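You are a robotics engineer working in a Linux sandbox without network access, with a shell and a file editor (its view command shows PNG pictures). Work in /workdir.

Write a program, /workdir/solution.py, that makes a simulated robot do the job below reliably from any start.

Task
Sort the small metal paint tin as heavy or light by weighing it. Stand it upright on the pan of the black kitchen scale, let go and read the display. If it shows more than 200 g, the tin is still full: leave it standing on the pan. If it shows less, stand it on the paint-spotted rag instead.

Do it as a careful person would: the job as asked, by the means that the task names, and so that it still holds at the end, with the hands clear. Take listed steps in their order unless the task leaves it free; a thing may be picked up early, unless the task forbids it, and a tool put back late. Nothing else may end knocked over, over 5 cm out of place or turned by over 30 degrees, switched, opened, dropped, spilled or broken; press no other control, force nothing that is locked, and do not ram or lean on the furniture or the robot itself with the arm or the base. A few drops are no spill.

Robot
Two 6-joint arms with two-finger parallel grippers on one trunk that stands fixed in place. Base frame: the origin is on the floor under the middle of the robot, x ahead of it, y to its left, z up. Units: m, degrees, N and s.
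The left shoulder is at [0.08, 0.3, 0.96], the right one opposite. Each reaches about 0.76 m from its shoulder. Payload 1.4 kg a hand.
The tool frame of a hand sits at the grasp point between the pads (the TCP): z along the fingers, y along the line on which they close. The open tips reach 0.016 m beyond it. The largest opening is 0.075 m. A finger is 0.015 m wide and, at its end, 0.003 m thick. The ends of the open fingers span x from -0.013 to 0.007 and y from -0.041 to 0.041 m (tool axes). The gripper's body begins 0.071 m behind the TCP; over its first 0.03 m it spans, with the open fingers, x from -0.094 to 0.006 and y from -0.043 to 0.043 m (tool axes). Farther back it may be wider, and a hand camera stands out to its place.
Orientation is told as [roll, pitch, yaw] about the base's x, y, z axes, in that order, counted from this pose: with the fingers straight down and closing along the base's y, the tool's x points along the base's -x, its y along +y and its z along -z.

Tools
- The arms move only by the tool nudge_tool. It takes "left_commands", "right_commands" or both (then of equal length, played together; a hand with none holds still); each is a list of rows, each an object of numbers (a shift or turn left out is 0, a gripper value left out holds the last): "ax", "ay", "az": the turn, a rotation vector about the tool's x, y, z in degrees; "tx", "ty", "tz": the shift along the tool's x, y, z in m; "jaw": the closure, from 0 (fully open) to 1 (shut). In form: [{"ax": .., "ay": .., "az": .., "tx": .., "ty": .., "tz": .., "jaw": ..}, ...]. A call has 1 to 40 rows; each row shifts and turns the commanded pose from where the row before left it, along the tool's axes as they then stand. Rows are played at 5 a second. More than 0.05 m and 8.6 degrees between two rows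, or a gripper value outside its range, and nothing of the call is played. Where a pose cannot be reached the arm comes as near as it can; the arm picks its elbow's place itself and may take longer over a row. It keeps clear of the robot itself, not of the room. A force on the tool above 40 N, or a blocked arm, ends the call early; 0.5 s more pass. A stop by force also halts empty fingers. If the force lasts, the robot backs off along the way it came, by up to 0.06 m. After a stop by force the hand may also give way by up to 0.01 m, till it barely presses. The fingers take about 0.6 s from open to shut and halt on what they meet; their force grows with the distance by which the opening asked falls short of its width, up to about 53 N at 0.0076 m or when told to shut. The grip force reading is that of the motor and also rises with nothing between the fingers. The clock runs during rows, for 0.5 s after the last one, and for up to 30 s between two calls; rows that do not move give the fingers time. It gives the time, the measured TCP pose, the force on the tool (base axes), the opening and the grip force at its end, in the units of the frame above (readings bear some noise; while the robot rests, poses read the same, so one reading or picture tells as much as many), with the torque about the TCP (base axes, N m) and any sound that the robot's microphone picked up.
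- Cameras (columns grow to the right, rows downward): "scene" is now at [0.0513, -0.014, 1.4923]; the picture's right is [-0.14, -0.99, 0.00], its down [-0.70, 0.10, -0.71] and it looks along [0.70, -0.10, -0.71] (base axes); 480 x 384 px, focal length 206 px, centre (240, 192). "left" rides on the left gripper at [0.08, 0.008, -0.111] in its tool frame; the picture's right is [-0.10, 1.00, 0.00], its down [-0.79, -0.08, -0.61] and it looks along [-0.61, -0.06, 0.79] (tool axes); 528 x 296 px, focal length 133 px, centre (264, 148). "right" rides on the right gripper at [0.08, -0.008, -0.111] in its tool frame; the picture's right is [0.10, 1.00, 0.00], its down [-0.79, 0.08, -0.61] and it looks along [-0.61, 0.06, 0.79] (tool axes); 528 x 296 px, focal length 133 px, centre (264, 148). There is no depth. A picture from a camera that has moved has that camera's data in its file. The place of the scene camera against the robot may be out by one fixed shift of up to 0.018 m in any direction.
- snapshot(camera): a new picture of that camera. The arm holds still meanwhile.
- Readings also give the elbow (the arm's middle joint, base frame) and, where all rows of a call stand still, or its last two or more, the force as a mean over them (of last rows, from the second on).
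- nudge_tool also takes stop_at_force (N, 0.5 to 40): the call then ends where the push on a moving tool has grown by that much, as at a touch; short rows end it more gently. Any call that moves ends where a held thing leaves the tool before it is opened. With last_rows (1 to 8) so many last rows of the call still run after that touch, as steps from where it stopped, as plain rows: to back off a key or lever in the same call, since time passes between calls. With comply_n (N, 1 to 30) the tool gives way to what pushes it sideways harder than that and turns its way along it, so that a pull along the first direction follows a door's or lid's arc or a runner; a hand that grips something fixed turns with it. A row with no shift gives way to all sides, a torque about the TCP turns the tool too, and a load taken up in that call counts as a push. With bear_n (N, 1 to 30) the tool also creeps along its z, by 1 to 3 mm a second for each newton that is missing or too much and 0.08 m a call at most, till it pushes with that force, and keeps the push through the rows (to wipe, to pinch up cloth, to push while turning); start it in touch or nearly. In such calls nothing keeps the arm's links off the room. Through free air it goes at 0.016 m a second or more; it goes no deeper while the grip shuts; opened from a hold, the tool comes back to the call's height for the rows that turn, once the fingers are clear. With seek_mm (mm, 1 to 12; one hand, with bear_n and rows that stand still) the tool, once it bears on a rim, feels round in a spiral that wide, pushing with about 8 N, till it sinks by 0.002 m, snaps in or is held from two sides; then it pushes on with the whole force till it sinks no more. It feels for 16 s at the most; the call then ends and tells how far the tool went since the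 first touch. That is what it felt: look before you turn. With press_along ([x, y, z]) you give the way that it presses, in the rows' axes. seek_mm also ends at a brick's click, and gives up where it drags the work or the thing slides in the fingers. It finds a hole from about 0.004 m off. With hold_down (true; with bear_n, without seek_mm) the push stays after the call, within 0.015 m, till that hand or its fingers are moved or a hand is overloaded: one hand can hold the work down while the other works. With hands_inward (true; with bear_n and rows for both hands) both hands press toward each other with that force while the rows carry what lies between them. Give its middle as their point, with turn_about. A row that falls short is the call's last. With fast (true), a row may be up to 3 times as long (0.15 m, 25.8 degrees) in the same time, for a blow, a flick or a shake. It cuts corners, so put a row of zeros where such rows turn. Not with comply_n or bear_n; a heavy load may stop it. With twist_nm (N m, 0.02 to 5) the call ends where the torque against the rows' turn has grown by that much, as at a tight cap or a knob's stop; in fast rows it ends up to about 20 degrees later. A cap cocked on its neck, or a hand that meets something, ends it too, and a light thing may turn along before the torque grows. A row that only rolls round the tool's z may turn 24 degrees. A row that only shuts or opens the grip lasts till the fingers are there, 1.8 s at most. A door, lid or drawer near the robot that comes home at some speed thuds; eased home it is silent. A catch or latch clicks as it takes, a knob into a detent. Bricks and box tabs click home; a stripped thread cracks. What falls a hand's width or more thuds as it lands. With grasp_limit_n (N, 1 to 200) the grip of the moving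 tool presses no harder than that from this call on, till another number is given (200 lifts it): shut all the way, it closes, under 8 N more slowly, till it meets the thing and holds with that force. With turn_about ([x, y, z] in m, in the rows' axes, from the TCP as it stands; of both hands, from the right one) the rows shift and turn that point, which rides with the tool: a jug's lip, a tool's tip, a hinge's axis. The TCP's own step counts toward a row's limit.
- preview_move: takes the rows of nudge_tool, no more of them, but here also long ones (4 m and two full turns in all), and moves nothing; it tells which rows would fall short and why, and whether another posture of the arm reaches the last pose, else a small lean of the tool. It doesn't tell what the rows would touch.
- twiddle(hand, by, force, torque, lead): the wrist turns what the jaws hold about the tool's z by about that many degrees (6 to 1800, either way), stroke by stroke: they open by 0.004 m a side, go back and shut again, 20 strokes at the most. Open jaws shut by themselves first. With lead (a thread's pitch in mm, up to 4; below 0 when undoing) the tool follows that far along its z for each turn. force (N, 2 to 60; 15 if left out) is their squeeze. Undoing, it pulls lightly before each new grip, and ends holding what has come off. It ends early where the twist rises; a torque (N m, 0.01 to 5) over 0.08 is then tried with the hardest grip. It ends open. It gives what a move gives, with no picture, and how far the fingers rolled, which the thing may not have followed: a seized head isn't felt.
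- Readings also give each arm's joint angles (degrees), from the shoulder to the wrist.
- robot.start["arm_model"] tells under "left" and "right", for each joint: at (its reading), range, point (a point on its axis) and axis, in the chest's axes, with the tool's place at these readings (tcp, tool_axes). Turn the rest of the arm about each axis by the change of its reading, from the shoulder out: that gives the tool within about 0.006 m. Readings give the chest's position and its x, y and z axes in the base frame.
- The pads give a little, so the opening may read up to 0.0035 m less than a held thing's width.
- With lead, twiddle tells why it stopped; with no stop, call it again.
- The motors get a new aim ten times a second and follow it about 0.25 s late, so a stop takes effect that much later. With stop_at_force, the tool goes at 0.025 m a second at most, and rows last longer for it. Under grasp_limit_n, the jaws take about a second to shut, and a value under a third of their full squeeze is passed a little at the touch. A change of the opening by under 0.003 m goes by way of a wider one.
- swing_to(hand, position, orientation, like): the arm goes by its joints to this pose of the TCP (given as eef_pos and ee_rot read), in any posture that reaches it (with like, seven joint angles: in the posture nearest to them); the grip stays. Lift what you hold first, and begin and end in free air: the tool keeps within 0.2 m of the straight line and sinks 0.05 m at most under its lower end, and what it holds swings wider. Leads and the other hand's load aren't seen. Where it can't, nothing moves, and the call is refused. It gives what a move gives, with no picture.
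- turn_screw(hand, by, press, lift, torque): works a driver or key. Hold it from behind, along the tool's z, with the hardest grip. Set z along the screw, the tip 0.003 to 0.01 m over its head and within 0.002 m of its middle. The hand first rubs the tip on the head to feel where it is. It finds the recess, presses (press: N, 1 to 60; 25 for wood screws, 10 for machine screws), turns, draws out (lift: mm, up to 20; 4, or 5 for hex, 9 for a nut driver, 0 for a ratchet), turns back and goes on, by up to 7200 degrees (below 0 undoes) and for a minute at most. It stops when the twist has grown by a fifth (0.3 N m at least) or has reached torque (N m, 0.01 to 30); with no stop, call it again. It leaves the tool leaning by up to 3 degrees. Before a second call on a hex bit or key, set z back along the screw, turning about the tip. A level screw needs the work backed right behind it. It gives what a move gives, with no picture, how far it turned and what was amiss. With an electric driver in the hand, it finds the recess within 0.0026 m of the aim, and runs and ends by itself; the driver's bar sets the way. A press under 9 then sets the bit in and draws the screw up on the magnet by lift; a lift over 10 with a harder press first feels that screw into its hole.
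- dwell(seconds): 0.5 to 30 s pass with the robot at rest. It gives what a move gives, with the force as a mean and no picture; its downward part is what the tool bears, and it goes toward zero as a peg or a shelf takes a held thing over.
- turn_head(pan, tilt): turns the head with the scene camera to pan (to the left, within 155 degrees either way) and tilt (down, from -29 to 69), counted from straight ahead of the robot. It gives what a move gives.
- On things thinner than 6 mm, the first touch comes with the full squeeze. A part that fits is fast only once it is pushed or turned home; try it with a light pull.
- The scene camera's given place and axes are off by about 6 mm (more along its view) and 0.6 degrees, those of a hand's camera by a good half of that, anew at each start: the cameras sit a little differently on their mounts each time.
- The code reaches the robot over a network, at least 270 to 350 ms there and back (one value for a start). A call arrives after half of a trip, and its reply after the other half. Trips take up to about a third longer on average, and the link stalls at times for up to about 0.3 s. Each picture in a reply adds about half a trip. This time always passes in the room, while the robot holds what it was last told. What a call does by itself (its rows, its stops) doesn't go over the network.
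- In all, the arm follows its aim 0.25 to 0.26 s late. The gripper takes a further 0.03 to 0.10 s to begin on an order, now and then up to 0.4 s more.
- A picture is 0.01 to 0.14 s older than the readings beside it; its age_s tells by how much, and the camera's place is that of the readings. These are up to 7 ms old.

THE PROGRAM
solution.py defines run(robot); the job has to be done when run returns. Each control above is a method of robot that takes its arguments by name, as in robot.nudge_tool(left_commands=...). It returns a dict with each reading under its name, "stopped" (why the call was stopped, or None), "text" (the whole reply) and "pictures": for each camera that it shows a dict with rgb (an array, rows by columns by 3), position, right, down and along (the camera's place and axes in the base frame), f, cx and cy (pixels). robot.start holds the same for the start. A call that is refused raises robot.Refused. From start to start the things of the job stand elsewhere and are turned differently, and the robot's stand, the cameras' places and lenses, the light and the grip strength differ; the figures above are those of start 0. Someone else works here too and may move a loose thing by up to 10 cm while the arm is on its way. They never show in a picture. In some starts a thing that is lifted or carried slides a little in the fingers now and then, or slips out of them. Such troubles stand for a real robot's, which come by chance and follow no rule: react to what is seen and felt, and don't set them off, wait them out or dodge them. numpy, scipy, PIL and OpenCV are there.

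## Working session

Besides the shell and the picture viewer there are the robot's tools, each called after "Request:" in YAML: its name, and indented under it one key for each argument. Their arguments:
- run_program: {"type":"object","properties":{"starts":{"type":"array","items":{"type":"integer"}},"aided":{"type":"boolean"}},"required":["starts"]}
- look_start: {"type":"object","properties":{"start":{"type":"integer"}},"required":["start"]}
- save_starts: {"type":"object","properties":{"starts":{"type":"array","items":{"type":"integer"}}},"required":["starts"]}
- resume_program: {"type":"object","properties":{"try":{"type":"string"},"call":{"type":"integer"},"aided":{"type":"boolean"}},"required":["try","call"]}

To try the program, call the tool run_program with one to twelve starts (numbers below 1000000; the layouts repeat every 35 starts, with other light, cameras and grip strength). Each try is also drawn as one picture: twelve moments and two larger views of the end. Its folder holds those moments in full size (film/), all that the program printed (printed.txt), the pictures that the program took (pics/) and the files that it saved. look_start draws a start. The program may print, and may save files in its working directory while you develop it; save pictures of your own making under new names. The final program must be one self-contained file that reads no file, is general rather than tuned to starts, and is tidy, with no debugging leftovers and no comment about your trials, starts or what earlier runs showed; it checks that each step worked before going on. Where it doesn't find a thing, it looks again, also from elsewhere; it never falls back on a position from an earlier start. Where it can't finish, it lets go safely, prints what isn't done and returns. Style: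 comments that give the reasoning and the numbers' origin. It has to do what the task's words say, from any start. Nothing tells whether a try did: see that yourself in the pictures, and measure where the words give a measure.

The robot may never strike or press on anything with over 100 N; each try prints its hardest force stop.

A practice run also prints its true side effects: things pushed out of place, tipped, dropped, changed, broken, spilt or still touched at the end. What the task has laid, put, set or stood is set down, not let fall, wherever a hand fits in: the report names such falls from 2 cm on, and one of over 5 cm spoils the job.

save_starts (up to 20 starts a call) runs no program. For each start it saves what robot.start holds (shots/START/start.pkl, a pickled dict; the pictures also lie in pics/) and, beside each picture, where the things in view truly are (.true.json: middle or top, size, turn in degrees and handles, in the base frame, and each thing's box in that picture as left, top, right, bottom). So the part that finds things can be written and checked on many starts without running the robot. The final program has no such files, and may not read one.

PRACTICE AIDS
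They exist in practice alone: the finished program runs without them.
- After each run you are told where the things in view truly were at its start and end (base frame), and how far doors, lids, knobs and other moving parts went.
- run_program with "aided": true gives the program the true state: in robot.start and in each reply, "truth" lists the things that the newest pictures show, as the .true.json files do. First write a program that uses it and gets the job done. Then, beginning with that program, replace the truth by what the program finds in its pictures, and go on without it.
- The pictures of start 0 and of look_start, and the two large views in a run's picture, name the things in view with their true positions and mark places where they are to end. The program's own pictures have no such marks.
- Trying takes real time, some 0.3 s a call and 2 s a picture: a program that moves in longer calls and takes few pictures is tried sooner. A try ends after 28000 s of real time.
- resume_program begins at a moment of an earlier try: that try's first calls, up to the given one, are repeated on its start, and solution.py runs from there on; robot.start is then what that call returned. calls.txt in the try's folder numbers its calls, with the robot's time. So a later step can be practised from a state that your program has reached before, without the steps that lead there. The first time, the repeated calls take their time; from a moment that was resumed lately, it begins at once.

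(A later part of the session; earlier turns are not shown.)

Request:
run_program:
  starts: [106,108,110,112,114,116,118,120,122,124,126,128]
  aided: false

```text
start 106: the program ran to its end; ended at 122 s after 68 calls; force stops 0; side effects: none; picture: runs/023_start106/film.png
truly, at the start (base frame, m): small enamel tin middle [0.609, 0.094, 0.905], turned 142.0 degrees; kitchen scale pan top [0.587, -0.14, 0.888], turned -90.0 degrees; measuring jug middle [0.55, 0.38, 0.942], turned 90.0 degrees; paint palette middle [0.549, 0.2, 0.875], turned 0.0 degrees; kitchen scale middle [0.569, -0.14, 0.879], turned -90.0 degrees; painted sheet middle [0.63, -0.46, 0.87], its own corners [[0.696, -0.57, 0.87], [0.711, -0.36, 0.871], [0.564, -0.35, 0.87], [0.549, -0.56, 0.87]], 100% lying open; lid middle [0.609, 0.094, 0.943], turned 142.0 degrees; left cupboard door middle [0.509, 0.299, 0.491], turned to 0.0 degrees (shut 0.0, open 108.0)
truly, at the end (base frame, m): small enamel tin middle [0.586, -0.129, 0.923], turned 123.0 degrees; kitchen scale pan top [0.587, -0.14, 0.888], turned -90.0 degrees; kitchen scale tare button middle [0.483, -0.195, 0.889], slid to -0.0 (shut 0.0, open 0.002); measuring jug middle [0.55, 0.38, 0.942], turned 90.0 degrees; paint palette middle [0.549, 0.2, 0.875], turned 0.0 degrees; lid middle [0.586, -0.129, 0.961], turned 123.0 degrees; kitchen scale middle [0.569, -0.14, 0.879], turned -90.0 degrees; painted sheet middle [0.63, -0.46, 0.87], its own corners [[0.696, -0.57, 0.87], [0.711, -0.36, 0.871], [0.564, -0.35, 0.87], [0.549, -0.56, 0.87]], 100% lying open
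truly, parts that move: left cupboard door turns from 0 (shut) to 108 (open) degrees: 0 at the start, 0 to 0 on the way, 0 at the end; kitchen scale tare button slides from 0 (shut) to 2 (open) mm: -0 at the start, -0 to -0 on the way, -0 at the end
Looking again: the way is longer than it looked
The display shows 314 g.
Done: the tin is full and stands on the pan.

start 108: the program ran to its end; ended at 198 s after 109 calls; force stops 0; side effects: none; picture: runs/023_start108/film.png
truly, at the start (base frame, m): small enamel tin middle [0.698, 0.101, 0.905], turned 97.0 degrees; kitchen scale pan top [0.738, -0.128, 0.888], turned -90.0 degrees; kitchen scale tare button middle [0.634, -0.183, 0.889], slid to -0.0 (shut 0.0, open 0.002); painted sheet middle [0.68, -0.41, 0.87], its own corners [[0.746, -0.52, 0.87], [0.761, -0.31, 0.871], [0.614, -0.3, 0.87], [0.599, -0.51, 0.87]], 100% lying open; paint palette middle [0.7, 0.212, 0.875], turned 0.0 degrees; measuring jug middle [0.7, 0.393, 0.942], turned 90.0 degrees; lid middle [0.698, 0.101, 0.943], turned 97.0 degrees; kitchen scale middle [0.72, -0.128, 0.879], turned -90.0 degrees; left cupboard door middle [0.559, 0.349, 0.491], turned to 0.0 degrees (shut 0.0, open 108.0)
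truly, at the end (base frame, m): small enamel tin middle [0.73, -0.129, 0.923], turned 75.0 degrees; kitchen scale pan top [0.738, -0.128, 0.888], turned -90.0 degrees; kitchen scale tare button middle [0.634, -0.183, 0.889], slid to -0.0 (shut 0.0, open 0.002); measuring jug middle [0.7, 0.393, 0.942], turned 90.0 degrees; painted sheet middle [0.68, -0.41, 0.87], its own corners [[0.746, -0.52, 0.87], [0.761, -0.31, 0.871], [0.614, -0.3, 0.87], [0.599, -0.51, 0.87]], 100% lying open; paint palette middle [0.7, 0.212, 0.875], turned 0.0 degrees; lid middle [0.73, -0.129, 0.961], turned 75.0 degrees; kitchen scale middle [0.72, -0.128, 0.879], turned -90.0 degrees
truly, parts that move: kitchen scale tare button slides from 0 (shut) to 2 (open) mm: -0 at the start, -0 to -0 on the way, -0 at the end; left cupboard door turns from 0 (shut) to 108 (open) degrees: 0 at the start, 0 to 0 on the way, 0 at the end; right cupboard door turns from 0 (shut) to 108 (open) degrees: 0 at the start, 0 to 0 on the way, 0 at the end
Looking again: stopped in row 5 (right hand): the held thing left the tool; the commanded pose is now the measured one
The display shows 314 g.
Done: the tin is full and stands on the pan.

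start 110: the program ran to its end; ended at 99 s after 54 calls; force stops 0; side effects: none; picture: runs/023_start110/film.png
truly, at the start (base frame, m): small enamel tin middle [0.6, 0.185, 0.905], turned -6.0 degrees; kitchen scale pan top [0.621, -0.04, 0.888], turned -90.0 degrees; paint palette middle [0.583, 0.3, 0.875], turned 0.0 degrees; kitchen scale tare button middle [0.517, -0.095, 0.889], slid to -0.0 (shut 0.0, open 0.002); lid middle [0.6, 0.185, 0.943], turned -6.0 degrees; painted sheet middle [0.63, -0.36, 0.87], its own corners [[0.696, -0.47, 0.87], [0.711, -0.26, 0.871], [0.564, -0.25, 0.87], [0.549, -0.46, 0.87]], 100% lying open; measuring jug middle [0.583, 0.48, 0.942], turned 90.0 degrees; kitchen scale middle [0.603, -0.04, 0.879], turned -90.0 degrees; top drawer middle [0.694, -0.52, 0.744], slid to 0.0 (shut 0.0, open 0.445); left cupboard door middle [0.509, 0.399, 0.491], turned to 0.0 degrees (shut 0.0, open 108.0)
truly, at the end (base frame, m): small enamel tin middle [0.619, -0.04, 0.923], turned -25.0 degrees; kitchen scale pan top [0.621, -0.04, 0.888], turned -90.0 degrees; paint palette middle [0.583, 0.3, 0.875], turned 0.0 degrees; kitchen scale tare button middle [0.517, -0.095, 0.889], slid to -0.0 (shut 0.0, open 0.002); measuring jug middle [0.583, 0.48, 0.942], turned 90.0 degrees; painted sheet middle [0.63, -0.36, 0.87], its own corners [[0.696, -0.47, 0.87], [0.711, -0.26, 0.871], [0.564, -0.25, 0.87], [0.549, -0.46, 0.87]], 100% lying open; lid middle [0.619, -0.04, 0.961], turned -25.0 degrees; kitchen scale middle [0.603, -0.04, 0.879], turned -90.0 degrees
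truly, parts that move: kitchen scale tare button slides from 0 (shut) to 2 (open) mm: -0 at the start, -0 to -0 on the way, -0 at the end; top drawer slides from 0 (shut) to 445 (open) mm: 0 at the start, 0 to 0 on the way, 0 at the end; left cupboard door turns from 0 (shut) to 108 (open) degrees: 0 at the start, 0 to 0 on the way, 0 at the end
The display shows 314 g.
Done: the tin is full and stands on the pan.

start 112: the program ran to its end; ended at 183 s after 103 calls; force stops 0; side effects: none; picture: runs/023_start112/film.png
truly, at the start (base frame, m): small enamel tin middle [0.553, 0.121, 0.905], turned 2.0 degrees; kitchen scale pan top [0.573, -0.04, 0.888], turned -90.0 degrees; paint palette middle [0.535, 0.3, 0.875], turned 0.0 degrees; kitchen scale tare button middle [0.469, -0.095, 0.889], slid to -0.0 (shut 0.0, open 0.002); measuring jug middle [0.535, 0.48, 0.942], turned 90.0 degrees; painted sheet middle [0.63, -0.36, 0.87], its own corners [[0.696, -0.47, 0.87], [0.711, -0.26, 0.871], [0.564, -0.25, 0.87], [0.549, -0.46, 0.87]], 100% lying open; lid middle [0.553, 0.121, 0.943], turned 2.0 degrees; kitchen scale middle [0.555, -0.04, 0.879], turned -90.0 degrees; top drawer middle [0.694, -0.52, 0.744], slid to 0.0 (shut 0.0, open 0.445); left cupboard door middle [0.509, 0.399, 0.491], turned to 0.0 degrees (shut 0.0, open 108.0)
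truly, at the end (base frame, m): small enamel tin middle [0.574, -0.037, 0.923], turned -20.0 degrees; kitchen scale pan top [0.573, -0.04, 0.888], turned -90.0 degrees; paint palette middle [0.535, 0.3, 0.875], turned 0.0 degrees; measuring jug middle [0.535, 0.48, 0.942], turned 90.0 degrees; kitchen scale tare button middle [0.469, -0.095, 0.889], slid to -0.0 (shut 0.0, open 0.002); painted sheet middle [0.63, -0.36, 0.87], its own corners [[0.696, -0.47, 0.87], [0.711, -0.26, 0.871], [0.564, -0.25, 0.87], [0.549, -0.46, 0.87]], 100% lying open; lid middle [0.574, -0.037, 0.961], turned -20.0 degrees; kitchen scale middle [0.555, -0.04, 0.879], turned -90.0 degrees
truly, parts that move: kitchen scale tare button slides from 0 (shut) to 2 (open) mm: -0 at the start, -0 to -0 on the way, -0 at the end; top drawer slides from 0 (shut) to 445 (open) mm: 0 at the start, 0 to 0 on the way, 0 at the end; left cupboard door turns from 0 (shut) to 108 (open) degrees: 0 at the start, 0 to 0 on the way, 0 at the end; right cupboard door turns from 0 (shut) to 108 (open) degrees: 0 at the start, 0 to 0 on the way, 0 at the end
Looking again: stopped in row 9 (left hand): the held thing left the tool; the commanded pose is now the measured one
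Looking again: stopped in row 9 (left hand): the held thing left the tool; the commanded pose is now the measured one
The display shows 314 g.
Done: the tin is full and stands on the pan.

start 114: the program ran to its end; ended at 155 s after 88 calls; force stops 0; side effects: none; picture: runs/023_start114/film.png
truly, at the start (base frame, m): small enamel tin middle [0.679, 0.052, 0.905], turned -43.0 degrees; kitchen scale pan top [0.688, -0.139, 0.888], turned -90.0 degrees; kitchen scale tare button middle [0.584, -0.194, 0.889], slid to -0.0 (shut 0.0, open 0.002); painted sheet middle [0.63, -0.41, 0.87], its own corners [[0.696, -0.52, 0.87], [0.711, -0.31, 0.871], [0.564, -0.3, 0.87], [0.549, -0.51, 0.87]], 100% lying open; measuring jug middle [0.65, 0.381, 0.942], turned 90.0 degrees; paint palette middle [0.65, 0.201, 0.875], turned 0.0 degrees; kitchen scale middle [0.67, -0.139, 0.879], turned -90.0 degrees; lid middle [0.679, 0.052, 0.943], turned -43.0 degrees; left cupboard door middle [0.509, 0.349, 0.491], turned to 0.0 degrees (shut 0.0, open 108.0); top drawer middle [0.694, -0.57, 0.744], slid to 0.0 (shut 0.0, open 0.445)
truly, at the end (base frame, m): small enamel tin middle [0.679, -0.138, 0.923], turned -59.0 degrees; kitchen scale pan top [0.688, -0.139, 0.888], turned -90.0 degrees; kitchen scale tare button middle [0.584, -0.194, 0.889], slid to -0.0 (shut 0.0, open 0.002); measuring jug middle [0.65, 0.381, 0.942], turned 90.0 degrees; painted sheet middle [0.63, -0.41, 0.87], its own corners [[0.696, -0.52, 0.87], [0.711, -0.31, 0.871], [0.564, -0.3, 0.87], [0.549, -0.51, 0.87]], 100% lying open; paint palette middle [0.65, 0.201, 0.875], turned 0.0 degrees; lid middle [0.679, -0.138, 0.961], turned -59.0 degrees; kitchen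 scale middle [0.67, -0.139, 0.879], turned -90.0 degrees
truly, parts that move: kitchen scale tare button slides from 0 (shut) to 2 (open) mm: -0 at the start, -0 to -0 on the way, -0 at the end; left cupboard door turns from 0 (shut) to 108 (open) degrees: 0 at the start, 0 to 0 on the way, 0 at the end; top drawer slides from 0 (shut) to 445 (open) mm: 0 at the start, 0 to 0 on the way, 0 at the end; right cupboard door turns from 0 (shut) to 108 (open) degrees: 0 at the start, 0 to 0 on the way, 0 at the end
The display shows 314 g.
Done: the tin is full and stands on the pan.

start 116: the program ran to its end; ended at 102 s after 54 calls; force stops 0; side effects: none; picture: runs/023_start116/film.png
truly, at the start (base frame, m): small enamel tin middle [0.578, 0.208, 0.905], turned 99.0 degrees; kitchen scale pan top [0.688, 0.016, 0.888], turned -90.0 degrees; lid middle [0.578, 0.208, 0.943], turned 99.0 degrees; painted sheet middle [0.63, -0.36, 0.87], its own corners [[0.696, -0.47, 0.87], [0.711, -0.26, 0.871], [0.564, -0.25, 0.87], [0.549, -0.46, 0.87]], 100% lying open; paint palette middle [0.65, 0.356, 0.875], turned 0.0 degrees; kitchen scale tare button middle [0.584, -0.039, 0.889], slid to -0.0 (shut 0.0, open 0.002); measuring jug middle [0.65, 0.537, 0.942], turned 90.0 degrees; kitchen scale middle [0.67, 0.016, 0.879], turned -90.0 degrees; top drawer middle [0.694, -0.52, 0.744], slid to 0.0 (shut 0.0, open 0.445); left cupboard door middle [0.509, 0.399, 0.491], turned to 0.0 degrees (shut 0.0, open 108.0)
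truly, at the end (base frame, m): small enamel tin middle [0.678, 0.021, 0.923], turned 84.0 degrees; kitchen scale pan top [0.688, 0.016, 0.888], turned -90.0 degrees; painted sheet middle [0.63, -0.36, 0.87], its own corners [[0.696, -0.47, 0.87], [0.711, -0.26, 0.871], [0.564, -0.25, 0.87], [0.549, -0.46, 0.87]], 100% lying open; paint palette middle [0.65, 0.356, 0.875], turned 0.0 degrees; kitchen scale tare button middle [0.584, -0.039, 0.889], slid to -0.0 (shut 0.0, open 0.002); measuring jug middle [0.65, 0.537, 0.942], turned 90.0 degrees; lid middle [0.678, 0.021, 0.961], turned 84.0 degrees
truly, parts that move: kitchen scale tare button slides from 0 (shut) to 2 (open) mm: -0 at the start, -0 to -0 on the way, -0 at the end; top drawer slides from 0 (shut) to 445 (open) mm: 0 at the start, 0 to 0 on the way, 0 at the end; left cupboard door turns from 0 (shut) to 108 (open) degrees: 0 at the start, 0 to 0 on the way, 0 at the end
The display shows 314 g.
Done: the tin is full and stands on the pan.

start 118: the program ran to its end; ended at 103 s after 56 calls; force stops 0; side effects: none; picture: runs/023_start118/film.png
truly, at the start (base frame, m): small enamel tin middle [0.593, 0.004, 0.905], turned 70.0 degrees; kitchen scale pan top [0.688, -0.174, 0.888], turned -90.0 degrees; kitchen scale tare button middle [0.584, -0.229, 0.889], slid to -0.0 (shut 0.0, open 0.002); painted sheet middle [0.63, -0.41, 0.87], its own corners [[0.696, -0.52, 0.87], [0.711, -0.31, 0.871], [0.564, -0.3, 0.87], [0.549, -0.51, 0.87]], 100% lying open; measuring jug middle [0.65, 0.347, 0.942], turned 90.0 degrees; paint palette middle [0.65, 0.166, 0.875], turned 0.0 degrees; kitchen scale middle [0.67, -0.174, 0.879], turned -90.0 degrees; lid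 middle [0.593, 0.004, 0.943], turned 70.0 degrees; left cupboard door middle [0.509, 0.349, 0.491], turned to 0.0 degrees (shut 0.0, open 108.0); top drawer middle [0.694, -0.57, 0.744], slid to 0.0 (shut 0.0, open 0.445)
truly, at the end (base frame, m): small enamel tin middle [0.687, -0.176, 0.923], turned 52.0 degrees; kitchen scale pan top [0.688, -0.174, 0.888], turned -90.0 degrees; kitchen scale tare button middle [0.584, -0.229, 0.889], slid to -0.0 (shut 0.0, open 0.002); measuring jug middle [0.65, 0.347, 0.942], turned 90.0 degrees; painted sheet middle [0.63, -0.41, 0.87], its own corners [[0.696, -0.52, 0.87], [0.711, -0.31, 0.871], [0.564, -0.3, 0.87], [0.549, -0.51, 0.87]], 100% lying open; paint palette middle [0.65, 0.166, 0.875], turned 0.0 degrees; lid middle [0.687, -0.176, 0.961], turned 52.0 degrees; kitchen scale middle [0.67, -0.174, 0.879], turned -90.0 degrees
truly, parts that move: kitchen scale tare button slides from 0 (shut) to 2 (open) mm: -0 at the start, -0 to -0 on the way, -0 at the end; left cupboard door turns from 0 (shut) to 108 (open) degrees: 0 at the start, 0 to 0 on the way, 0 at the end; top drawer slides from 0 (shut) to 445 (open) mm: 0 at the start, 0 to 0 on the way, 0 at the end; right cupboard door turns from 0 (shut) to 108 (open) degrees: 0 at the start, 0 to 0 on the way, 0 at the end
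The display shows 294 g.
Done: the tin is full and stands on the pan.

start 120: the program ran to its end; ended at 100 s after 55 calls; force stops 0; side effects: none; picture: runs/023_start120/film.png
truly, at the start (base frame, m): small enamel tin middle [0.625, 0.234, 0.905], turned -147.0 degrees; kitchen scale pan top [0.688, 0.031, 0.888], turned -90.0 degrees; lid middle [0.625, 0.234, 0.943], turned -147.0 degrees; painted sheet middle [0.63, -0.21, 0.87], its own corners [[0.696, -0.32, 0.87], [0.711, -0.11, 0.871], [0.564, -0.1, 0.87], [0.549, -0.31, 0.87]], 100% lying open; paint palette middle [0.65, 0.371, 0.875], turned 0.0 degrees; kitchen scale tare button middle [0.584, -0.024, 0.889], slid to -0.0 (shut 0.0, open 0.002); top drawer middle [0.694, -0.37, 0.744], slid to 0.0 (shut 0.0, open 0.445); measuring jug middle [0.65, 0.551, 0.942], turned 90.0 degrees; kitchen scale middle [0.67, 0.031, 0.879], turned -90.0 degrees; second drawer middle [0.694, -0.37, 0.609], slid to 0.0 (shut 0.0, open 0.445); right cupboard door middle [0.509, 0.151, 0.491], turned to 0.0 degrees (shut 0.0, open 108.0)
truly, at the end (base frame, m): small enamel tin middle [0.684, 0.047, 0.923], turned -164.0 degrees; kitchen scale pan top [0.688, 0.031, 0.888], turned -90.0 degrees; painted sheet middle [0.63, -0.21, 0.87], its own corners [[0.696, -0.32, 0.87], [0.711, -0.11, 0.871], [0.564, -0.1, 0.87], [0.549, -0.31, 0.87]], 100% lying open; paint palette middle [0.65, 0.371, 0.875], turned 0.0 degrees; kitchen scale tare button middle [0.584, -0.024, 0.889], slid to -0.0 (shut 0.0, open 0.002); measuring jug middle [0.65, 0.551, 0.942], turned 90.0 degrees; lid middle [0.684, 0.047, 0.961], turned -164.0 degrees; kitchen scale middle [0.67, 0.031, 0.879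], turned -90.0 degrees
truly, parts that move: kitchen scale tare button slides from 0 (shut) to 2 (open) mm: -0 at the start, -0 to -0 on the way, -0 at the end; top drawer slides from 0 (shut) to 445 (open) mm: 0 at the start, 0 to 0 on the way, 0 at the end; second drawer slides from 0 (shut) to 445 (open) mm: 0 at the start, 0 to 0 on the way, 0 at the end; right cupboard door turns from 0 (shut) to 108 (open) degrees: 0 at the start, 0 to 0 on the way, 0 at the end
The display shows 314 g.
Done: the tin is full and stands on the pan.

start 122: the program ran to its end; ended at 277 s after 155 calls; force stops 0; side effects: none; picture: runs/023_start122/film.png
truly, at the start (base frame, m): small enamel tin middle [0.747, 0.17, 0.905], turned 138.0 degrees; kitchen scale pan top [0.695, -0.04, 0.888], turned -90.0 degrees; paint palette middle [0.657, 0.3, 0.875], turned 0.0 degrees; kitchen scale tare button middle [0.591, -0.095, 0.889], slid to -0.0 (shut 0.0, open 0.002); painted sheet middle [0.68, -0.36, 0.87], its own corners [[0.746, -0.47, 0.87], [0.761, -0.26, 0.871], [0.614, -0.25, 0.87], [0.599, -0.46, 0.87]], 100% lying open; measuring jug middle [0.657, 0.48, 0.942], turned 90.0 degrees; lid middle [0.747, 0.17, 0.943], turned 138.0 degrees; kitchen scale middle [0.677, -0.04, 0.879], turned -90.0 degrees; top drawer middle [0.744, -0.52, 0.744], slid to 0.0 (shut 0.0, open 0.445); left cupboard door middle [0.559, 0.399, 0.491], turned to 0.0 degrees (shut 0.0, open 108.0)
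truly, at the end (base frame, m): small enamel tin middle [0.687, -0.042, 0.923], turned 122.0 degrees; kitchen scale pan top [0.695, -0.04, 0.888], turned -90.0 degrees; kitchen scale tare button middle [0.591, -0.095, 0.889], slid to -0.0 (shut 0.0, open 0.002); paint palette middle [0.657, 0.3, 0.875], turned 0.0 degrees; painted sheet middle [0.68, -0.36, 0.87], its own corners [[0.746, -0.47, 0.87], [0.761, -0.26, 0.871], [0.614, -0.25, 0.87], [0.599, -0.46, 0.87]], 100% lying open; measuring jug middle [0.657, 0.48, 0.942], turned 90.0 degrees; lid middle [0.687, -0.042, 0.961], turned 122.0 degrees; kitchen scale middle [0.677, -0.04, 0.879], turned -90.0 degrees
truly, parts that move: kitchen scale tare button slides from 0 (shut) to 2 (open) mm: -0 at the start, -0 to -0 on the way, -0 at the end; top drawer slides from 0 (shut) to 445 (open) mm: 0 at the start, 0 to 0 on the way, 0 at the end; left cupboard door turns from 0 (shut) to 108 (open) degrees: 0 at the start, 0 to 0 on the way, 0 at the end; right cupboard door turns from 0 (shut) to 108 (open) degrees: 0 at the start, 0 to 0 on the way, 0 at the end
Looking again: stopped in row 4 (left hand): the held thing left the tool; the commanded pose is now the measured one
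Looking again: stopped in row 9 (right hand): the held thing left the tool; the commanded pose is now the measured one
The display shows 314 g.
Done: the tin is full and stands on the pan.

start 124: the program ran to its end; ended at 119 s after 61 calls; force stops 0; side effects: none; picture: runs/023_start124/film.png
truly, at the start (base frame, m): small enamel tin middle [0.624, 0.105, 0.905], turned -18.0 degrees; kitchen scale pan top [0.688, -0.039, 0.888], turned -90.0 degrees; paint palette middle [0.65, 0.301, 0.875], turned 0.0 degrees; painted sheet middle [0.63, -0.41, 0.87], its own corners [[0.696, -0.52, 0.87], [0.711, -0.31, 0.871], [0.564, -0.3, 0.87], [0.549, -0.51, 0.87]], 100% lying open; kitchen scale tare button middle [0.584, -0.094, 0.889], slid to -0.0 (shut 0.0, open 0.002); lid middle [0.624, 0.105, 0.943], turned -18.0 degrees; measuring jug middle [0.65, 0.482, 0.942], turned 90.0 degrees; kitchen scale middle [0.67, -0.039, 0.879], turned -90.0 degrees; left cupboard door middle [0.509, 0.349, 0.491], turned to 0.0 degrees (shut 0.0, open 108.0); top drawer middle [0.694, -0.57, 0.744], slid to 0.0 (shut 0.0, open 0.445)
truly, at the end (base frame, m): small enamel tin middle [0.679, -0.031, 0.923], turned -22.0 degrees; kitchen scale pan top [0.688, -0.039, 0.888], turned -90.0 degrees; paint palette middle [0.65, 0.301, 0.875], turned 0.0 degrees; painted sheet middle [0.63, -0.41, 0.87], its own corners [[0.696, -0.52, 0.87], [0.711, -0.31, 0.871], [0.564, -0.3, 0.87], [0.549, -0.51, 0.87]], 100% lying open; kitchen scale tare button middle [0.584, -0.094, 0.889], slid to -0.0 (shut 0.0, open 0.002); measuring jug middle [0.65, 0.482, 0.942], turned 90.0 degrees; lid middle [0.679, -0.031, 0.961], turned -22.0 degrees; kitchen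 scale middle [0.67, -0.039, 0.879], turned -90.0 degrees
truly, parts that move: kitchen scale tare button slides from 0 (shut) to 2 (open) mm: -0 at the start, -0 to -0 on the way, -0 at the end; left cupboard door turns from 0 (shut) to 108 (open) degrees: 0 at the start, 0 to 0 on the way, 0 at the end; top drawer slides from 0 (shut) to 445 (open) mm: 0 at the start, 0 to 0 on the way, 0 at the end
Looking again: the way is longer than it looked
The display shows 314 g.
Done: the tin is full and stands on the pan.

start 126: the program ran to its end; ended at 106 s after 59 calls; force stops 0; side effects: none; picture: runs/023_start126/film.png
truly, at the start (base frame, m): small enamel tin middle [0.571, 0.052, 0.905], turned -164.0 degrees; kitchen scale pan top [0.622, -0.14, 0.888], turned -90.0 degrees; measuring jug middle [0.584, 0.38, 0.942], turned 90.0 degrees; paint palette middle [0.584, 0.2, 0.875], turned 0.0 degrees; kitchen scale middle [0.604, -0.14, 0.879], turned -90.0 degrees; painted sheet middle [0.63, -0.46, 0.87], its own corners [[0.696, -0.57, 0.87], [0.711, -0.36, 0.871], [0.564, -0.35, 0.87], [0.549, -0.56, 0.87]], 100% lying open; lid middle [0.571, 0.052, 0.943], turned -164.0 degrees; left cupboard door middle [0.509, 0.299, 0.491], turned to 0.0 degrees (shut 0.0, open 108.0)
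truly, at the end (base frame, m): small enamel tin middle [0.629, -0.136, 0.923], turned 178.0 degrees; kitchen scale pan top [0.622, -0.14, 0.888], turned -90.0 degrees; measuring jug middle [0.584, 0.38, 0.942], turned 90.0 degrees; paint palette middle [0.584, 0.2, 0.875], turned 0.0 degrees; lid middle [0.629, -0.136, 0.961], turned 178.0 degrees; kitchen scale middle [0.604, -0.14, 0.879], turned -90.0 degrees; painted sheet middle [0.63, -0.46, 0.87], its own corners [[0.696, -0.57, 0.87], [0.711, -0.36, 0.871], [0.564, -0.35, 0.87], [0.549, -0.56, 0.87]], 100% lying open
truly, parts that move: left cupboard door turns from 0 (shut) to 108 (open) degrees: 0 at the start, 0 to 0 on the way, 0 at the end; right cupboard door turns from 0 (shut) to 108 (open) degrees: 0 at the start, 0 to 0 on the way, 0 at the end; kitchen scale tare button slides from 0 (shut) to 2 (open) mm: -0 at the start, -0 to -0 on the way, -0 at the end
The display shows 314 g.
Done: the tin is full and stands on the pan.

start 128: the program ran to its end; ended at 104 s after 55 calls; force stops 0; side effects: none; picture: runs/023_start128/film.png
truly, at the start (base frame, m): small enamel tin middle [0.529, 0.105, 0.905], turned 17.0 degrees; kitchen scale pan top [0.688, -0.053, 0.888], turned -90.0 degrees; lid middle [0.529, 0.105, 0.943], turned 17.0 degrees; paint palette middle [0.65, 0.287, 0.875], turned 0.0 degrees; painted sheet middle [0.63, -0.41, 0.87], its own corners [[0.696, -0.52, 0.87], [0.711, -0.31, 0.871], [0.564, -0.3, 0.87], [0.549, -0.51, 0.87]], 100% lying open; kitchen scale tare button middle [0.584, -0.108, 0.889], slid to -0.0 (shut 0.0, open 0.002); measuring jug middle [0.65, 0.468, 0.942], turned 90.0 degrees; kitchen scale middle [0.67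, -0.053, 0.879], turned -90.0 degrees; left cupboard door middle [0.509, 0.349, 0.491], turned to 0.0 degrees (shut 0.0, open 108.0); top drawer middle [0.694, -0.57, 0.744], slid to 0.0 (shut 0.0, open 0.445)
truly, at the end (base frame, m): small enamel tin middle [0.688, -0.047, 0.923], turned 5.0 degrees; kitchen scale pan top [0.688, -0.053, 0.888], turned -90.0 degrees; kitchen scale tare button middle [0.584, -0.108, 0.889], slid to -0.0 (shut 0.0, open 0.002); painted sheet middle [0.63, -0.41, 0.87], its own corners [[0.696, -0.52, 0.87], [0.711, -0.31, 0.871], [0.564, -0.3, 0.87], [0.549, -0.51, 0.87]], 100% lying open; paint palette middle [0.65, 0.287, 0.875], turned 0.0 degrees; measuring jug middle [0.65, 0.468, 0.942], turned 90.0 degrees; lid middle [0.688, -0.047, 0.961], turned 5.0 degrees; kitchen scale middle [0.67, -0.053, 0.879], turned -90.0 degrees
truly, parts that move: kitchen scale tare button slides from 0 (shut) to 2 (open) mm: -0 at the start, -0 to -0 on the way, -0 at the end; left cupboard door turns from 0 (shut) to 108 (open) degrees: 0 at the start, 0 to 0 on the way, 0 at the end; top drawer slides from 0 (shut) to 445 (open) mm: 0 at the start, 0 to 0 on the way, 0 at the end; right cupboard door turns from 0 (shut) to 108 (open) degrees: 0 at the start, 0 to 0 on the way, 0 at the end
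The display shows 314 g.
Done: the tin is full and stands on the pan.
```

```bash
cd /workdir && python3 dev/scan.py 023; tail -12 runs/023_start118/notes.txt; ls runs/023_start118/pics | tail -8; ls dev
```

```text
023_start106 ['l63'] min [4.13, 4.54, 4.52, 4.53] n 5 z -57..-56 w 0.0704 foot  dn [6.2] sc 0.71 ['314', '314'] 4.67 [-5.2 14.1]  ['Looking again: the way is longer than it looked']
023_start108 ['l57', 'r63', 'r63'] min [3.88, 3.03, 3.26, 3.53] n 7 z -58..-54 w 0.0698 foot  dn [0.5, 0.5] sc 0.91 ['314', '314'] 3.46 [-11.1   0.7]  ['Looking again: stopped in row 5 (right hand): the held thing left the tool; the commanded pose is now the measured one']
023_start110 ['l54'] min [3.64, 3.89, 4.02, 4.11] n 2 z -51..-50 w 0.0701 foot  dn [2.8] sc 0.8 ['314', '314'] 3.88 [-3.4  0.3]  
023_start112 ['l45', 'l45', 'l45'] min [4.08, 3.95, 4.23, 4.22] n 11 z -52..-52 w 0.0703 foot  dn [9.1] sc 0.94 ['314', '314'] 4.16 [-1.   2.8]  ['Looking again: stopped in row 9 (left hand): the held thing left the tool; the commanded pose is now the measured one', 'Looking again: stopped in row 9 (left hand): the held thing left the tool; the commanded pose is now the measured one']
023_start114 ['l54', 'r54'] min [4.58, 3.16, 3.41, 3.41] n 7 z -53..-49 w 0.0694 foot  dn [2.1, 2.0] sc 1.01 ['314', '314'] 4.40 [-7.  3.]  
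023_start116 ['l63'] min [4.65, 3.71, 3.82, 3.87] n 2 z -56..-56 w 0.0709 foot  dn [3.8] sc 0.48 ['314', '314'] 4.18 [-9.7  5.4]  
023_start118 ['r51'] min [4.11, 3.16, 3.48, 3.47] n 3 z -51..-50 w 0.0698 foot  dn [-0.7] sc 0.74 ['294', '294'] 3.87 [-0.8 -0. ]  ['The display shows 294 g.']
023_start120 ['l63'] min [4.57, 3.43, 3.48, 3.65] n 2 z -56..-56 w 0.0702 foot  dn [2.7] sc 0.82 ['314', '314'] 4.38 [-6.4 14.6]  
023_start122 ['l60', 'l45', 'r60', 'r60'] min [3.79, 3.24, 3.26, 3.24] n 14 z -58..-29 w 0.0702 foot  dn [-2.2, 0.6] sc 1.04 ['314', '314'] 3.64 [-11.7  -2.5]  ['Looking again: stopped in row 4 (left hand): the held thing left the tool; the commanded pose is now the measured one', 'Looking again: stopped in row 9 (right hand): the held thing left the tool; the commanded pose is now the measured one']
023_start124 ['l66'] min [3.87, 3.87, 3.97, 4.01] n 3 z -63..-62 w 0.0703 foot  dn [2.0] sc 0.7 ['314', '314'] 3.87 [-10.3   8. ]  ['Looking again: the way is longer than it looked']
023_start126 ['r45'] min [4.21, 3.61, 3.88, 3.82] n 5 z -53..-50 w 0.0713 foot  dn [-0.5] sc 0.75 ['314', '314'] 4.38 [2.4 5.5]  
023_start128 ['r60'] min [4.4, 3.66, 3.69, 4.09] n 2 z -54..-53 w 0.0705 foot  dn [-0.4] sc 0.9 ['314', '314'] 3.44 [-5.2  6.3]  
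 33  54.7 HEAD scale 0.74 [ 671.5 -210.4]
 38  66.8 DOWN -0.7
 43  76.0 HEAD scale 0.96 [ 670.2 -203.2]
 43  76.0 HEAD tin 3.88 [-1.6  0.4] 
 46  83.6 appro r [ 130.7  -10.7 -155.2] [3.  3.5] 4.11  
 47  83.6 HEAD tin 3.48 [-1.   1.5] 
 49  89.1 scale 0.99
 49  89.1 read 294
 51  92.2 scale 0.96
 51  92.2 read 294
 56 102.6 HEAD scale 0.97 [ 670.3 -203.2]
 56 102.6 HEAD tin 3.87 [-0.8 -0. ] 
059_scene.json
059_scene.png
061_right.json
061_right.png
064_right.json
064_right.png
070_scene.json
070_scene.png
base.py
build.sh
calls.py
cells.pkl
data.py
dig.pkl
e1.py
e2.py
e3.py
e4.py
e9.py
ed.py
fing.py
fr.py
kin.py
lag.py
mk_reads.py
mont.py
ov.py
p1.py
p2.py
p2_old.py
p3.py
p4.py
proxy.py
reads.pkl
scan.py
sol.py
summ.py
t1.py
t10.py
t11.py
t12.py
t13.py
t14.py
t15.py
t16.py
t17.py
t18.py
t19.py
t2.py
t20.py
t21.py
t22.py
t23.py
t24.py
t25.py
t26.py
t3.py
t4.py
t5.py
t6.py
t7.py
t8.py
t9.py
topdown.py
trace.py
vis.py
x1.py
x2.py
x3.py
x4.py
x5.py
```

```bash
cd /workdir && cat > dev/t27.py <<'EOF'
import sys,pickle,numpy as np,cv2
sys.path.insert(0,'dev')
from sol import *
rows=[]
for run in sys.argv[1:]:
    L=pickle.load(open('runs/%s/calls.pkl'%run,'rb'))
    tiles=[]
    for n,kw,r in L:
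        if n=='snapshot' and 'read_scale' in kw['_stack'] and 'approach' not in kw['_stack']:
            p=r['pictures'][kw['camera']]
            tiles.append(cv2.resize(p['rgb'][:, 130:400],None,fx=2.3,fy=2.3,interpolation=cv2.INTER_CUBIC))
    rows.append(np.hstack(tiles[:2]))
cv2.imwrite('v1.png',np.vstack(rows)[...,::-1])
EOF
python3 dev/t27.py 023_start118
```

```text
(no output)
```

View /workdir/v1.png

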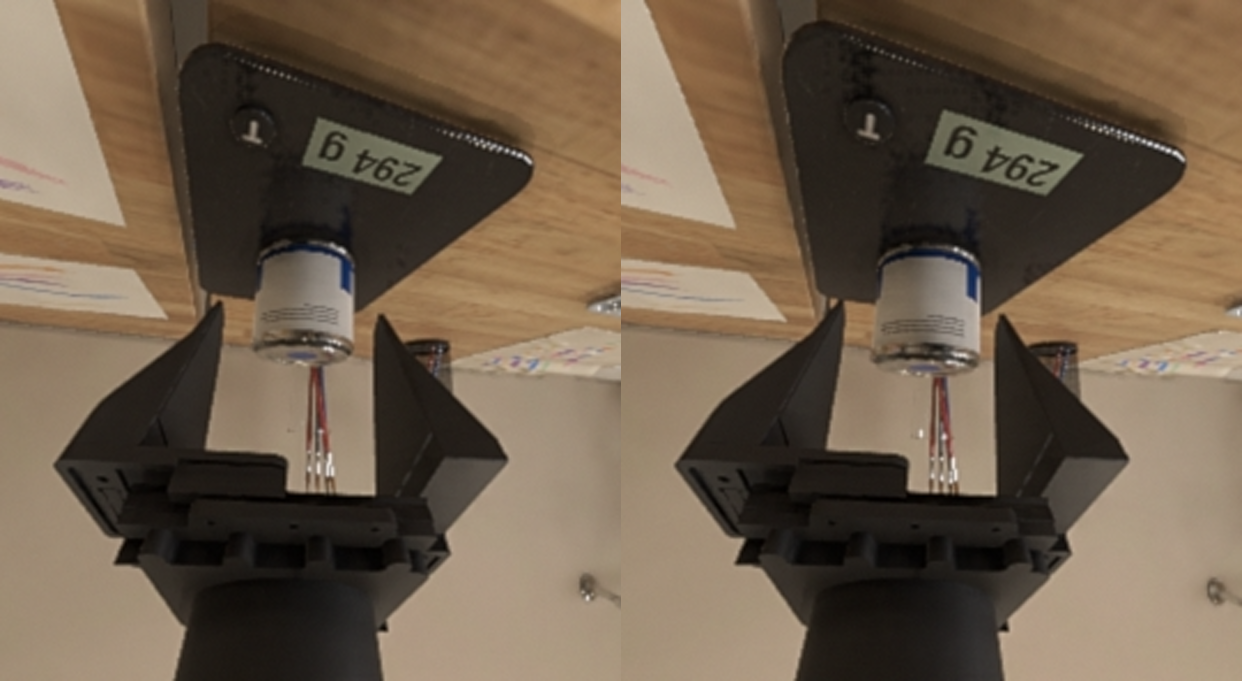

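```bash
cd /workdir && for d in runs/*; do s=${d##*start}; if [ $((s % 35)) = 13 ]; then echo $d $(grep -h "display shows" $d/printed.txt); fi; done; grep -h "display shows" runs/*/printed.txt | sort | uniq -c; cat runs/023_start118/notes.txt | head -24; cat > dev/t28.py <<'EOF'
import sys,pickle,numpy as np,cv2
L=pickle.load(open('runs/%s/calls.pkl'%sys.argv[1],'rb'))
tiles=[]
for i,(n,kw,r) in enumerate(L):
    if n=='snapshot' and kw['camera']!='scene' and i>=int(sys.argv[2]):
        p=r['pictures'][kw['camera']]
        t=np.ascontiguousarray(p['rgb'][::-1,::-1][100:,60:460]); cv2.putText(t,str(i),(5,20),0,0.7,(255,255,0),2); tiles.append(t)
tiles=tiles[:9]
while len(tiles)%3: tiles.append(tiles[0]*0)
cv2.imwrite('v1.png',np.vstack([np.hstack(tiles[i:i+3]) for i in range(0,len(tiles),3)])[...,::-1])
EOF
python3 dev/t28.py 023_start118 20
```

```text
runs/017_start13 The display shows 314 g.
runs/018_start13
runs/019_start13 The display shows 314 g.
runs/023_start118 The display shows 294 g.
      1 The display shows 294 g.
     61 The display shows 314 g.
  4   7.3 HEAD scale 1.05 [ 669.6 -203.8]
  4   7.3 HEAD tin 4.40 [-93.3 182.9] 
  7  15.2 appro r [ 145.5   13.9 -153.1] [-1.2 -0.6] 4.16  
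  8  15.2 HEAD tin 4.40 [-93.2 182.9] 
 10  21.1 take  r [ 70.1   4.9 -97.9] [-2.1 -0.2] 3.68  
 12  24.2 line_ r [ 68.3   1.4 -52. ] [-0.7 -0.3] 3.16  
 14  27.0 line_ r [ 27.7   1.6 -52.1] [2.8 0.9] 3.58  
 16  29.5 line_ r [ 25.7   0.  -52.6] [4.6 0.2] 3.69  
 18  33.1 take  r [ -9.8   0.1 -50.8] [ 3.6 -0.9] 3.65  
 20  36.1 take  r [ -9.5  -0.3 -50.5] [2.5 0.6] 3.48 w 0.0698 N 0.0 
 20  36.1 TAKEN right 51 [ 4.1 21.7 -4.2]
 22  40.2 bring r [-10.9  -0.9 -50.2] [ 4.4 -0.9] 3.66 w 0.0698 N 2.7 
 24  42.8 bring r [-10.3  -0.3 -50.9] [ 3.8 -1.1] 3.70 w 0.0698 N 2.8 
 26  45.6 bring r [ -9.6  -0.6 -50.9] [ 3.3 -1.3] 3.70 w 0.0698 N 2.3 
 28  48.6 bring r [-10.9  -0.6 -50.1] [ 5.4 -1.1] 3.59 w 0.0698 N 3.0 
 30  51.6 bring r [-10.7  -1.6 -50.3] [2.9 0.4] 3.61 w 0.0698 N 3.3 
 32  54.7 bring r [ -8.9  -0.1 -50.5] [1.8 0.6] 3.47 w 0.0698 N 3.2 
 33  54.7 HEAD scale 0.74 [ 671.5 -210.4]
 38  66.8 DOWN -0.7
 43  76.0 HEAD scale 0.96 [ 670.2 -203.2]
 43  76.0 HEAD tin 3.88 [-1.6  0.4] 
 46  83.6 appro r [ 130.7  -10.7 -155.2] [3.  3.5] 4.11  
 47  83.6 HEAD tin 3.48 [-1.   1.5] 
 49  89.1 scale 0.99
```

View /workdir/v1.png

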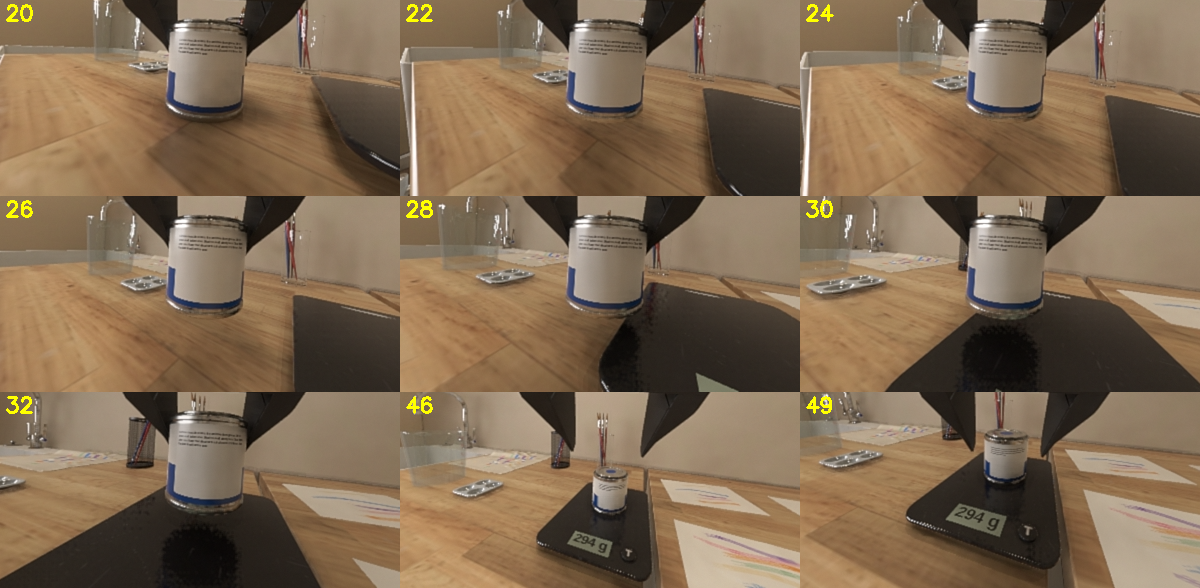

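```bash
cd /workdir && cat runs/023_start122/notes.txt | cut -c1-100; python3 dev/t28.py 023_start122 18
```

```text
  4   7.4 HEAD scale 1.12 [681.5 -51.1]
  4   7.4 HEAD tin 3.94 [ 50.4 210.1] 
  7  15.6 appro l [ 114.5   15.5 -168.8] [ 9.6 -1.2] 4.54  
  8  15.6 HEAD tin 3.12 [ 50.2 210.3] 
 10  21.4 take  l [  69.5    1.4 -100. ] [7.2 1.1] 3.63  
 12  24.5 line_ l [ 65.8  -2.9 -49.5] [3.7 0.5] 3.40  
 14  27.3 line_ l [ 23.4  -4.2 -52.5] [4.5 1.1] 4.03  
 16  29.7 line_ l [ 22.2  -3.2 -52.6] [4.5 0.7] 4.07  
 18  32.0 line_ l [ 21.6   0.7 -52.3] [3.7 0.2] 4.10  
 20  35.5 take  l [ -9.9   0.2 -60.5] [6.8 1.2] 3.94  
 22  38.4 take  l [  2.9  -0.1 -39.9] [4.8 0.5] 4.29 w 0.0716 N 0.0 
 22  38.4 TAKEN left 60 [-11.9  18.6 -16.6]
 24  42.3 bring l [  0.8   0.3 -41.2] [ 5.7 -0.2] 4.58 w 0.0712 N 4.0 
 26  45.4 bring l [  5.2   1.3 -40.5] [ 0.6 -1.1] 4.33 w 0.0712 N 3.6 
 28  48.1 bring l [  5.2   0.7 -39.6] [ 0.9 -1. ] 4.37 w 0.0712 N 2.3 
 30  50.7 bring l [  1.9   0.7 -37.3] [ 6.  -0.3] 4.55 w 0.0712 N 2.9 
 32  53.6 bring l [  2.1   1.1 -41.4] [ 4.1 -0.9] 4.47 w 0.0712 N 3.4 
 34  56.2 bring l [  3.1   1.3 -41.2] [ 3.3 -0.7] 4.41 w 0.0712 N 3.6 
 41  70.9 HEAD scale 1.12 [681.4 -51.1]
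 41  70.9 HEAD tin 4.20 [-15.9 166.2] 
 44  78.9 appro l [ 110.8    8.5 -157.7] [ 3.7 -0.9] 4.74  
 45  78.9 HEAD tin 3.71 [-14.9 164.6] 
 47  84.3 take  l [ 68.3   0.9 -98.2] [ 1.4 -0.1] 4.17  
 49  87.4 line_ l [ 68.5  -0.5 -52.2] [2.4 0.6] 3.62  
 51  90.2 line_ l [ 27.6  -1.6 -49.3] [ 2.9 -0.5] 3.96  
 53  92.6 line_ l [ 26.4  -1.  -51. ] [ 7.7 -1.5] 3.87  
 55  95.0 line_ l [ 25.3   0.8 -51. ] [ 8.8 -1.9] 3.99  
 57  98.7 take  l [-10.    0.8 -47.6] [7.8 1.2] 3.89  
 59 101.6 take  l [ -0.1   0.3 -32.5] [ 8.1 -0.3] 4.35 w 0.0712 N 0.0 
 59 101.6 TAKEN left 45 [ -6.5  19.1 -15.5]
 61 105.7 bring l [ -4.1  -0.7 -35. ] [10.9  0.5] 4.55 w 0.0712 N 3.8 
 63 108.5 bring l [ -1.1   0.5 -33.1] [ 8.4 -2.2] 4.47 w 0.0712 N 2.9 
 65 110.9 bring l [ -3.4  -0.6 -28.8] [6.8 0.4] 4.54 w 0.0712 N 1.4 
 67 113.8 bring l [ -2.9  -1.2 -32.7] [11.2  0.2] 4.57 w 0.0712 N 3.6 
 69 116.6 bring l [ -1.7  -0.1 -32.8] [ 9.5 -1.2] 4.47 w 0.0712 N 3.6 
 71 119.9 bring l [ -1.1  -0.1 -32.6] [ 8.6 -0.1] 4.33 w 0.0712 N 3.5 
 77 132.6 DOWN -2.2
 82 141.5 HEAD scale 1.12 [681.4 -51.1]
 82 141.5 HEAD tin 4.35 [-97.1 157.7] 
 85 150.0 appro r [ 140.2   12.2 -137.8] [-2.2 -0.4] 4.34  
 86 150.0 HEAD tin 3.84 [-97.3 158.3] 
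 88 155.8 take  r [  71.7   -3.3 -103.5] [3.7 0.3] 3.26  
 90 158.8 line_ r [ 60.4  -1.9 -44.8] [ 0.8 -0.1] 3.28  
 92 161.3 line_ r [ 64.   -1.1 -42.6] [0.4 0. ] 3.24  
 94 163.6 line_ r [ 64.7  -1.9 -55. ] [ 0.9 -0.1] 3.30  
 96 166.4 line_ r [ 27.1  -1.3 -52. ] [3.2 0. ] 3.47  
 98 169.9 take  r [ -8.8  -1.3 -51.3] [3.3 0.5] 3.69  
100 172.8 take  r [ -9.4   0.2 -51.5] [3.4 0.6] 3.77 w 0.0705 N 0.0 
100 172.8 TAKEN right 60 [-3.8 18.5  8.6]
107 188.9 HEAD scale 1.12 [681.5 -51.1]
107 188.9 HEAD tin 4.08 [-108.   151.7] 
110 196.9 appro r [ 131.     0.6 -146.6] [-2.6 -0.5] 4.37  
111 196.9 HEAD tin 3.29 [-107.7  151.2] 
113 202.5 take  r [  70.3   -2.  -100.4] [-2.8 -0.1] 3.28  
115 205.5 line_ r [ 67.    1.5 -52.1] [0.2 0. ] 3.24  
117 208.3 line_ r [ 25.9   0.3 -55.5] [3.2 0.5] 3.65  
119 211.6 take  r [ -9.9   0.3 -53. ] [3.4 0.8] 3.75  
121 214.0 take  r [-10.   -0.2 -53.1] [3.1 1. ] 3.75 w 0.0702 N 0.0 
121 214.0 TAKEN right 60 [-4.2 15.6  9.4]
123 217.7 bring r [-11.5  -0.6 -52.3] [5.1 1.2] 3.92 w 0.0702 N 3.0 
125 220.4 bring r [-10.3  -0.1 -53.2] [3.4 0.9] 3.83 w 0.0702 N 3.1 
127 223.0 bring r [-10.   -0.2 -53.1] [3.4 1.1] 3.85 w 0.0702 N 3.0 
129 226.0 bring r [ -6.8   0.2 -58. ] [-0.5 -1.6] 3.24 w 0.0703 N 2.9 
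131 229.1 bring r [ -5.4   0.3 -57.5] [-2.9  0.2] 3.25 w 0.0703 N 2.2 
132 229.1 HEAD scale 1.04 [682.2 -51.7]
137 240.7 DOWN 0.6
142 250.3 HEAD scale 1.04 [681.5 -50.8]
142 250.3 HEAD tin 3.62 [-11.6  -2.3] 
145 257.9 appro r [ 128.5   -0.9 -148.2] [ 6.  -0.1] 3.79  
146 257.9 HEAD tin 3.00 [-12.1  -1.9] 
148 263.1 scale 0.98
148 263.1 read 314
150 265.8 scale 0.99
150 265.8 read 314
155 276.2 HEAD scale 1.04 [681.6 -50.8]
155 276.2 HEAD tin 3.64 [-11.7  -2.5] 
```

```bash
cd /workdir && cat > dev/t29.py <<'EOF'
import sys,pickle,numpy as np,cv2
L=pickle.load(open('runs/%s/calls.pkl'%sys.argv[1],'rb'))
tiles=[]
for i in map(int,sys.argv[2:]):
    n,kw,r=L[i]
    p=r['pictures'][kw['camera']]
    t=cv2.resize(np.ascontiguousarray(p['rgb'][::-1,::-1][80:260,164:364]),None,fx=2,fy=2,interpolation=cv2.INTER_CUBIC); cv2.putText(t,str(i),(5,20),0,0.7,(255,255,0),2); tiles.append(t)
    print(i,r.get(kw['camera']+'_eef_pos'),L[i-1][2].get(kw['camera']+'_eef_pos'),L[i-1][2].get(kw['camera']+'_grip_width'))
while len(tiles)%3: tiles.append(tiles[0]*0)
cv2.imwrite('v1.png',np.vstack([np.hstack(tiles[i:i+3]) for i in range(0,len(tiles),3)])[...,::-1])
EOF
python3 dev/t29.py 023_start122 20 22 24 57 59 65
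```

```text
20 None [0.7573, 0.1662, 0.903] 0.0752
22 None [0.7581, 0.1662, 0.9027] 0.0716
24 None [0.7402, 0.1695, 0.9262] 0.0712
57 None [0.6878, 0.1229, 0.8973] 0.0743
59 None [0.6845, 0.1235, 0.8964] 0.0712
65 None [0.6555, 0.1261, 0.9471] 0.0712
```

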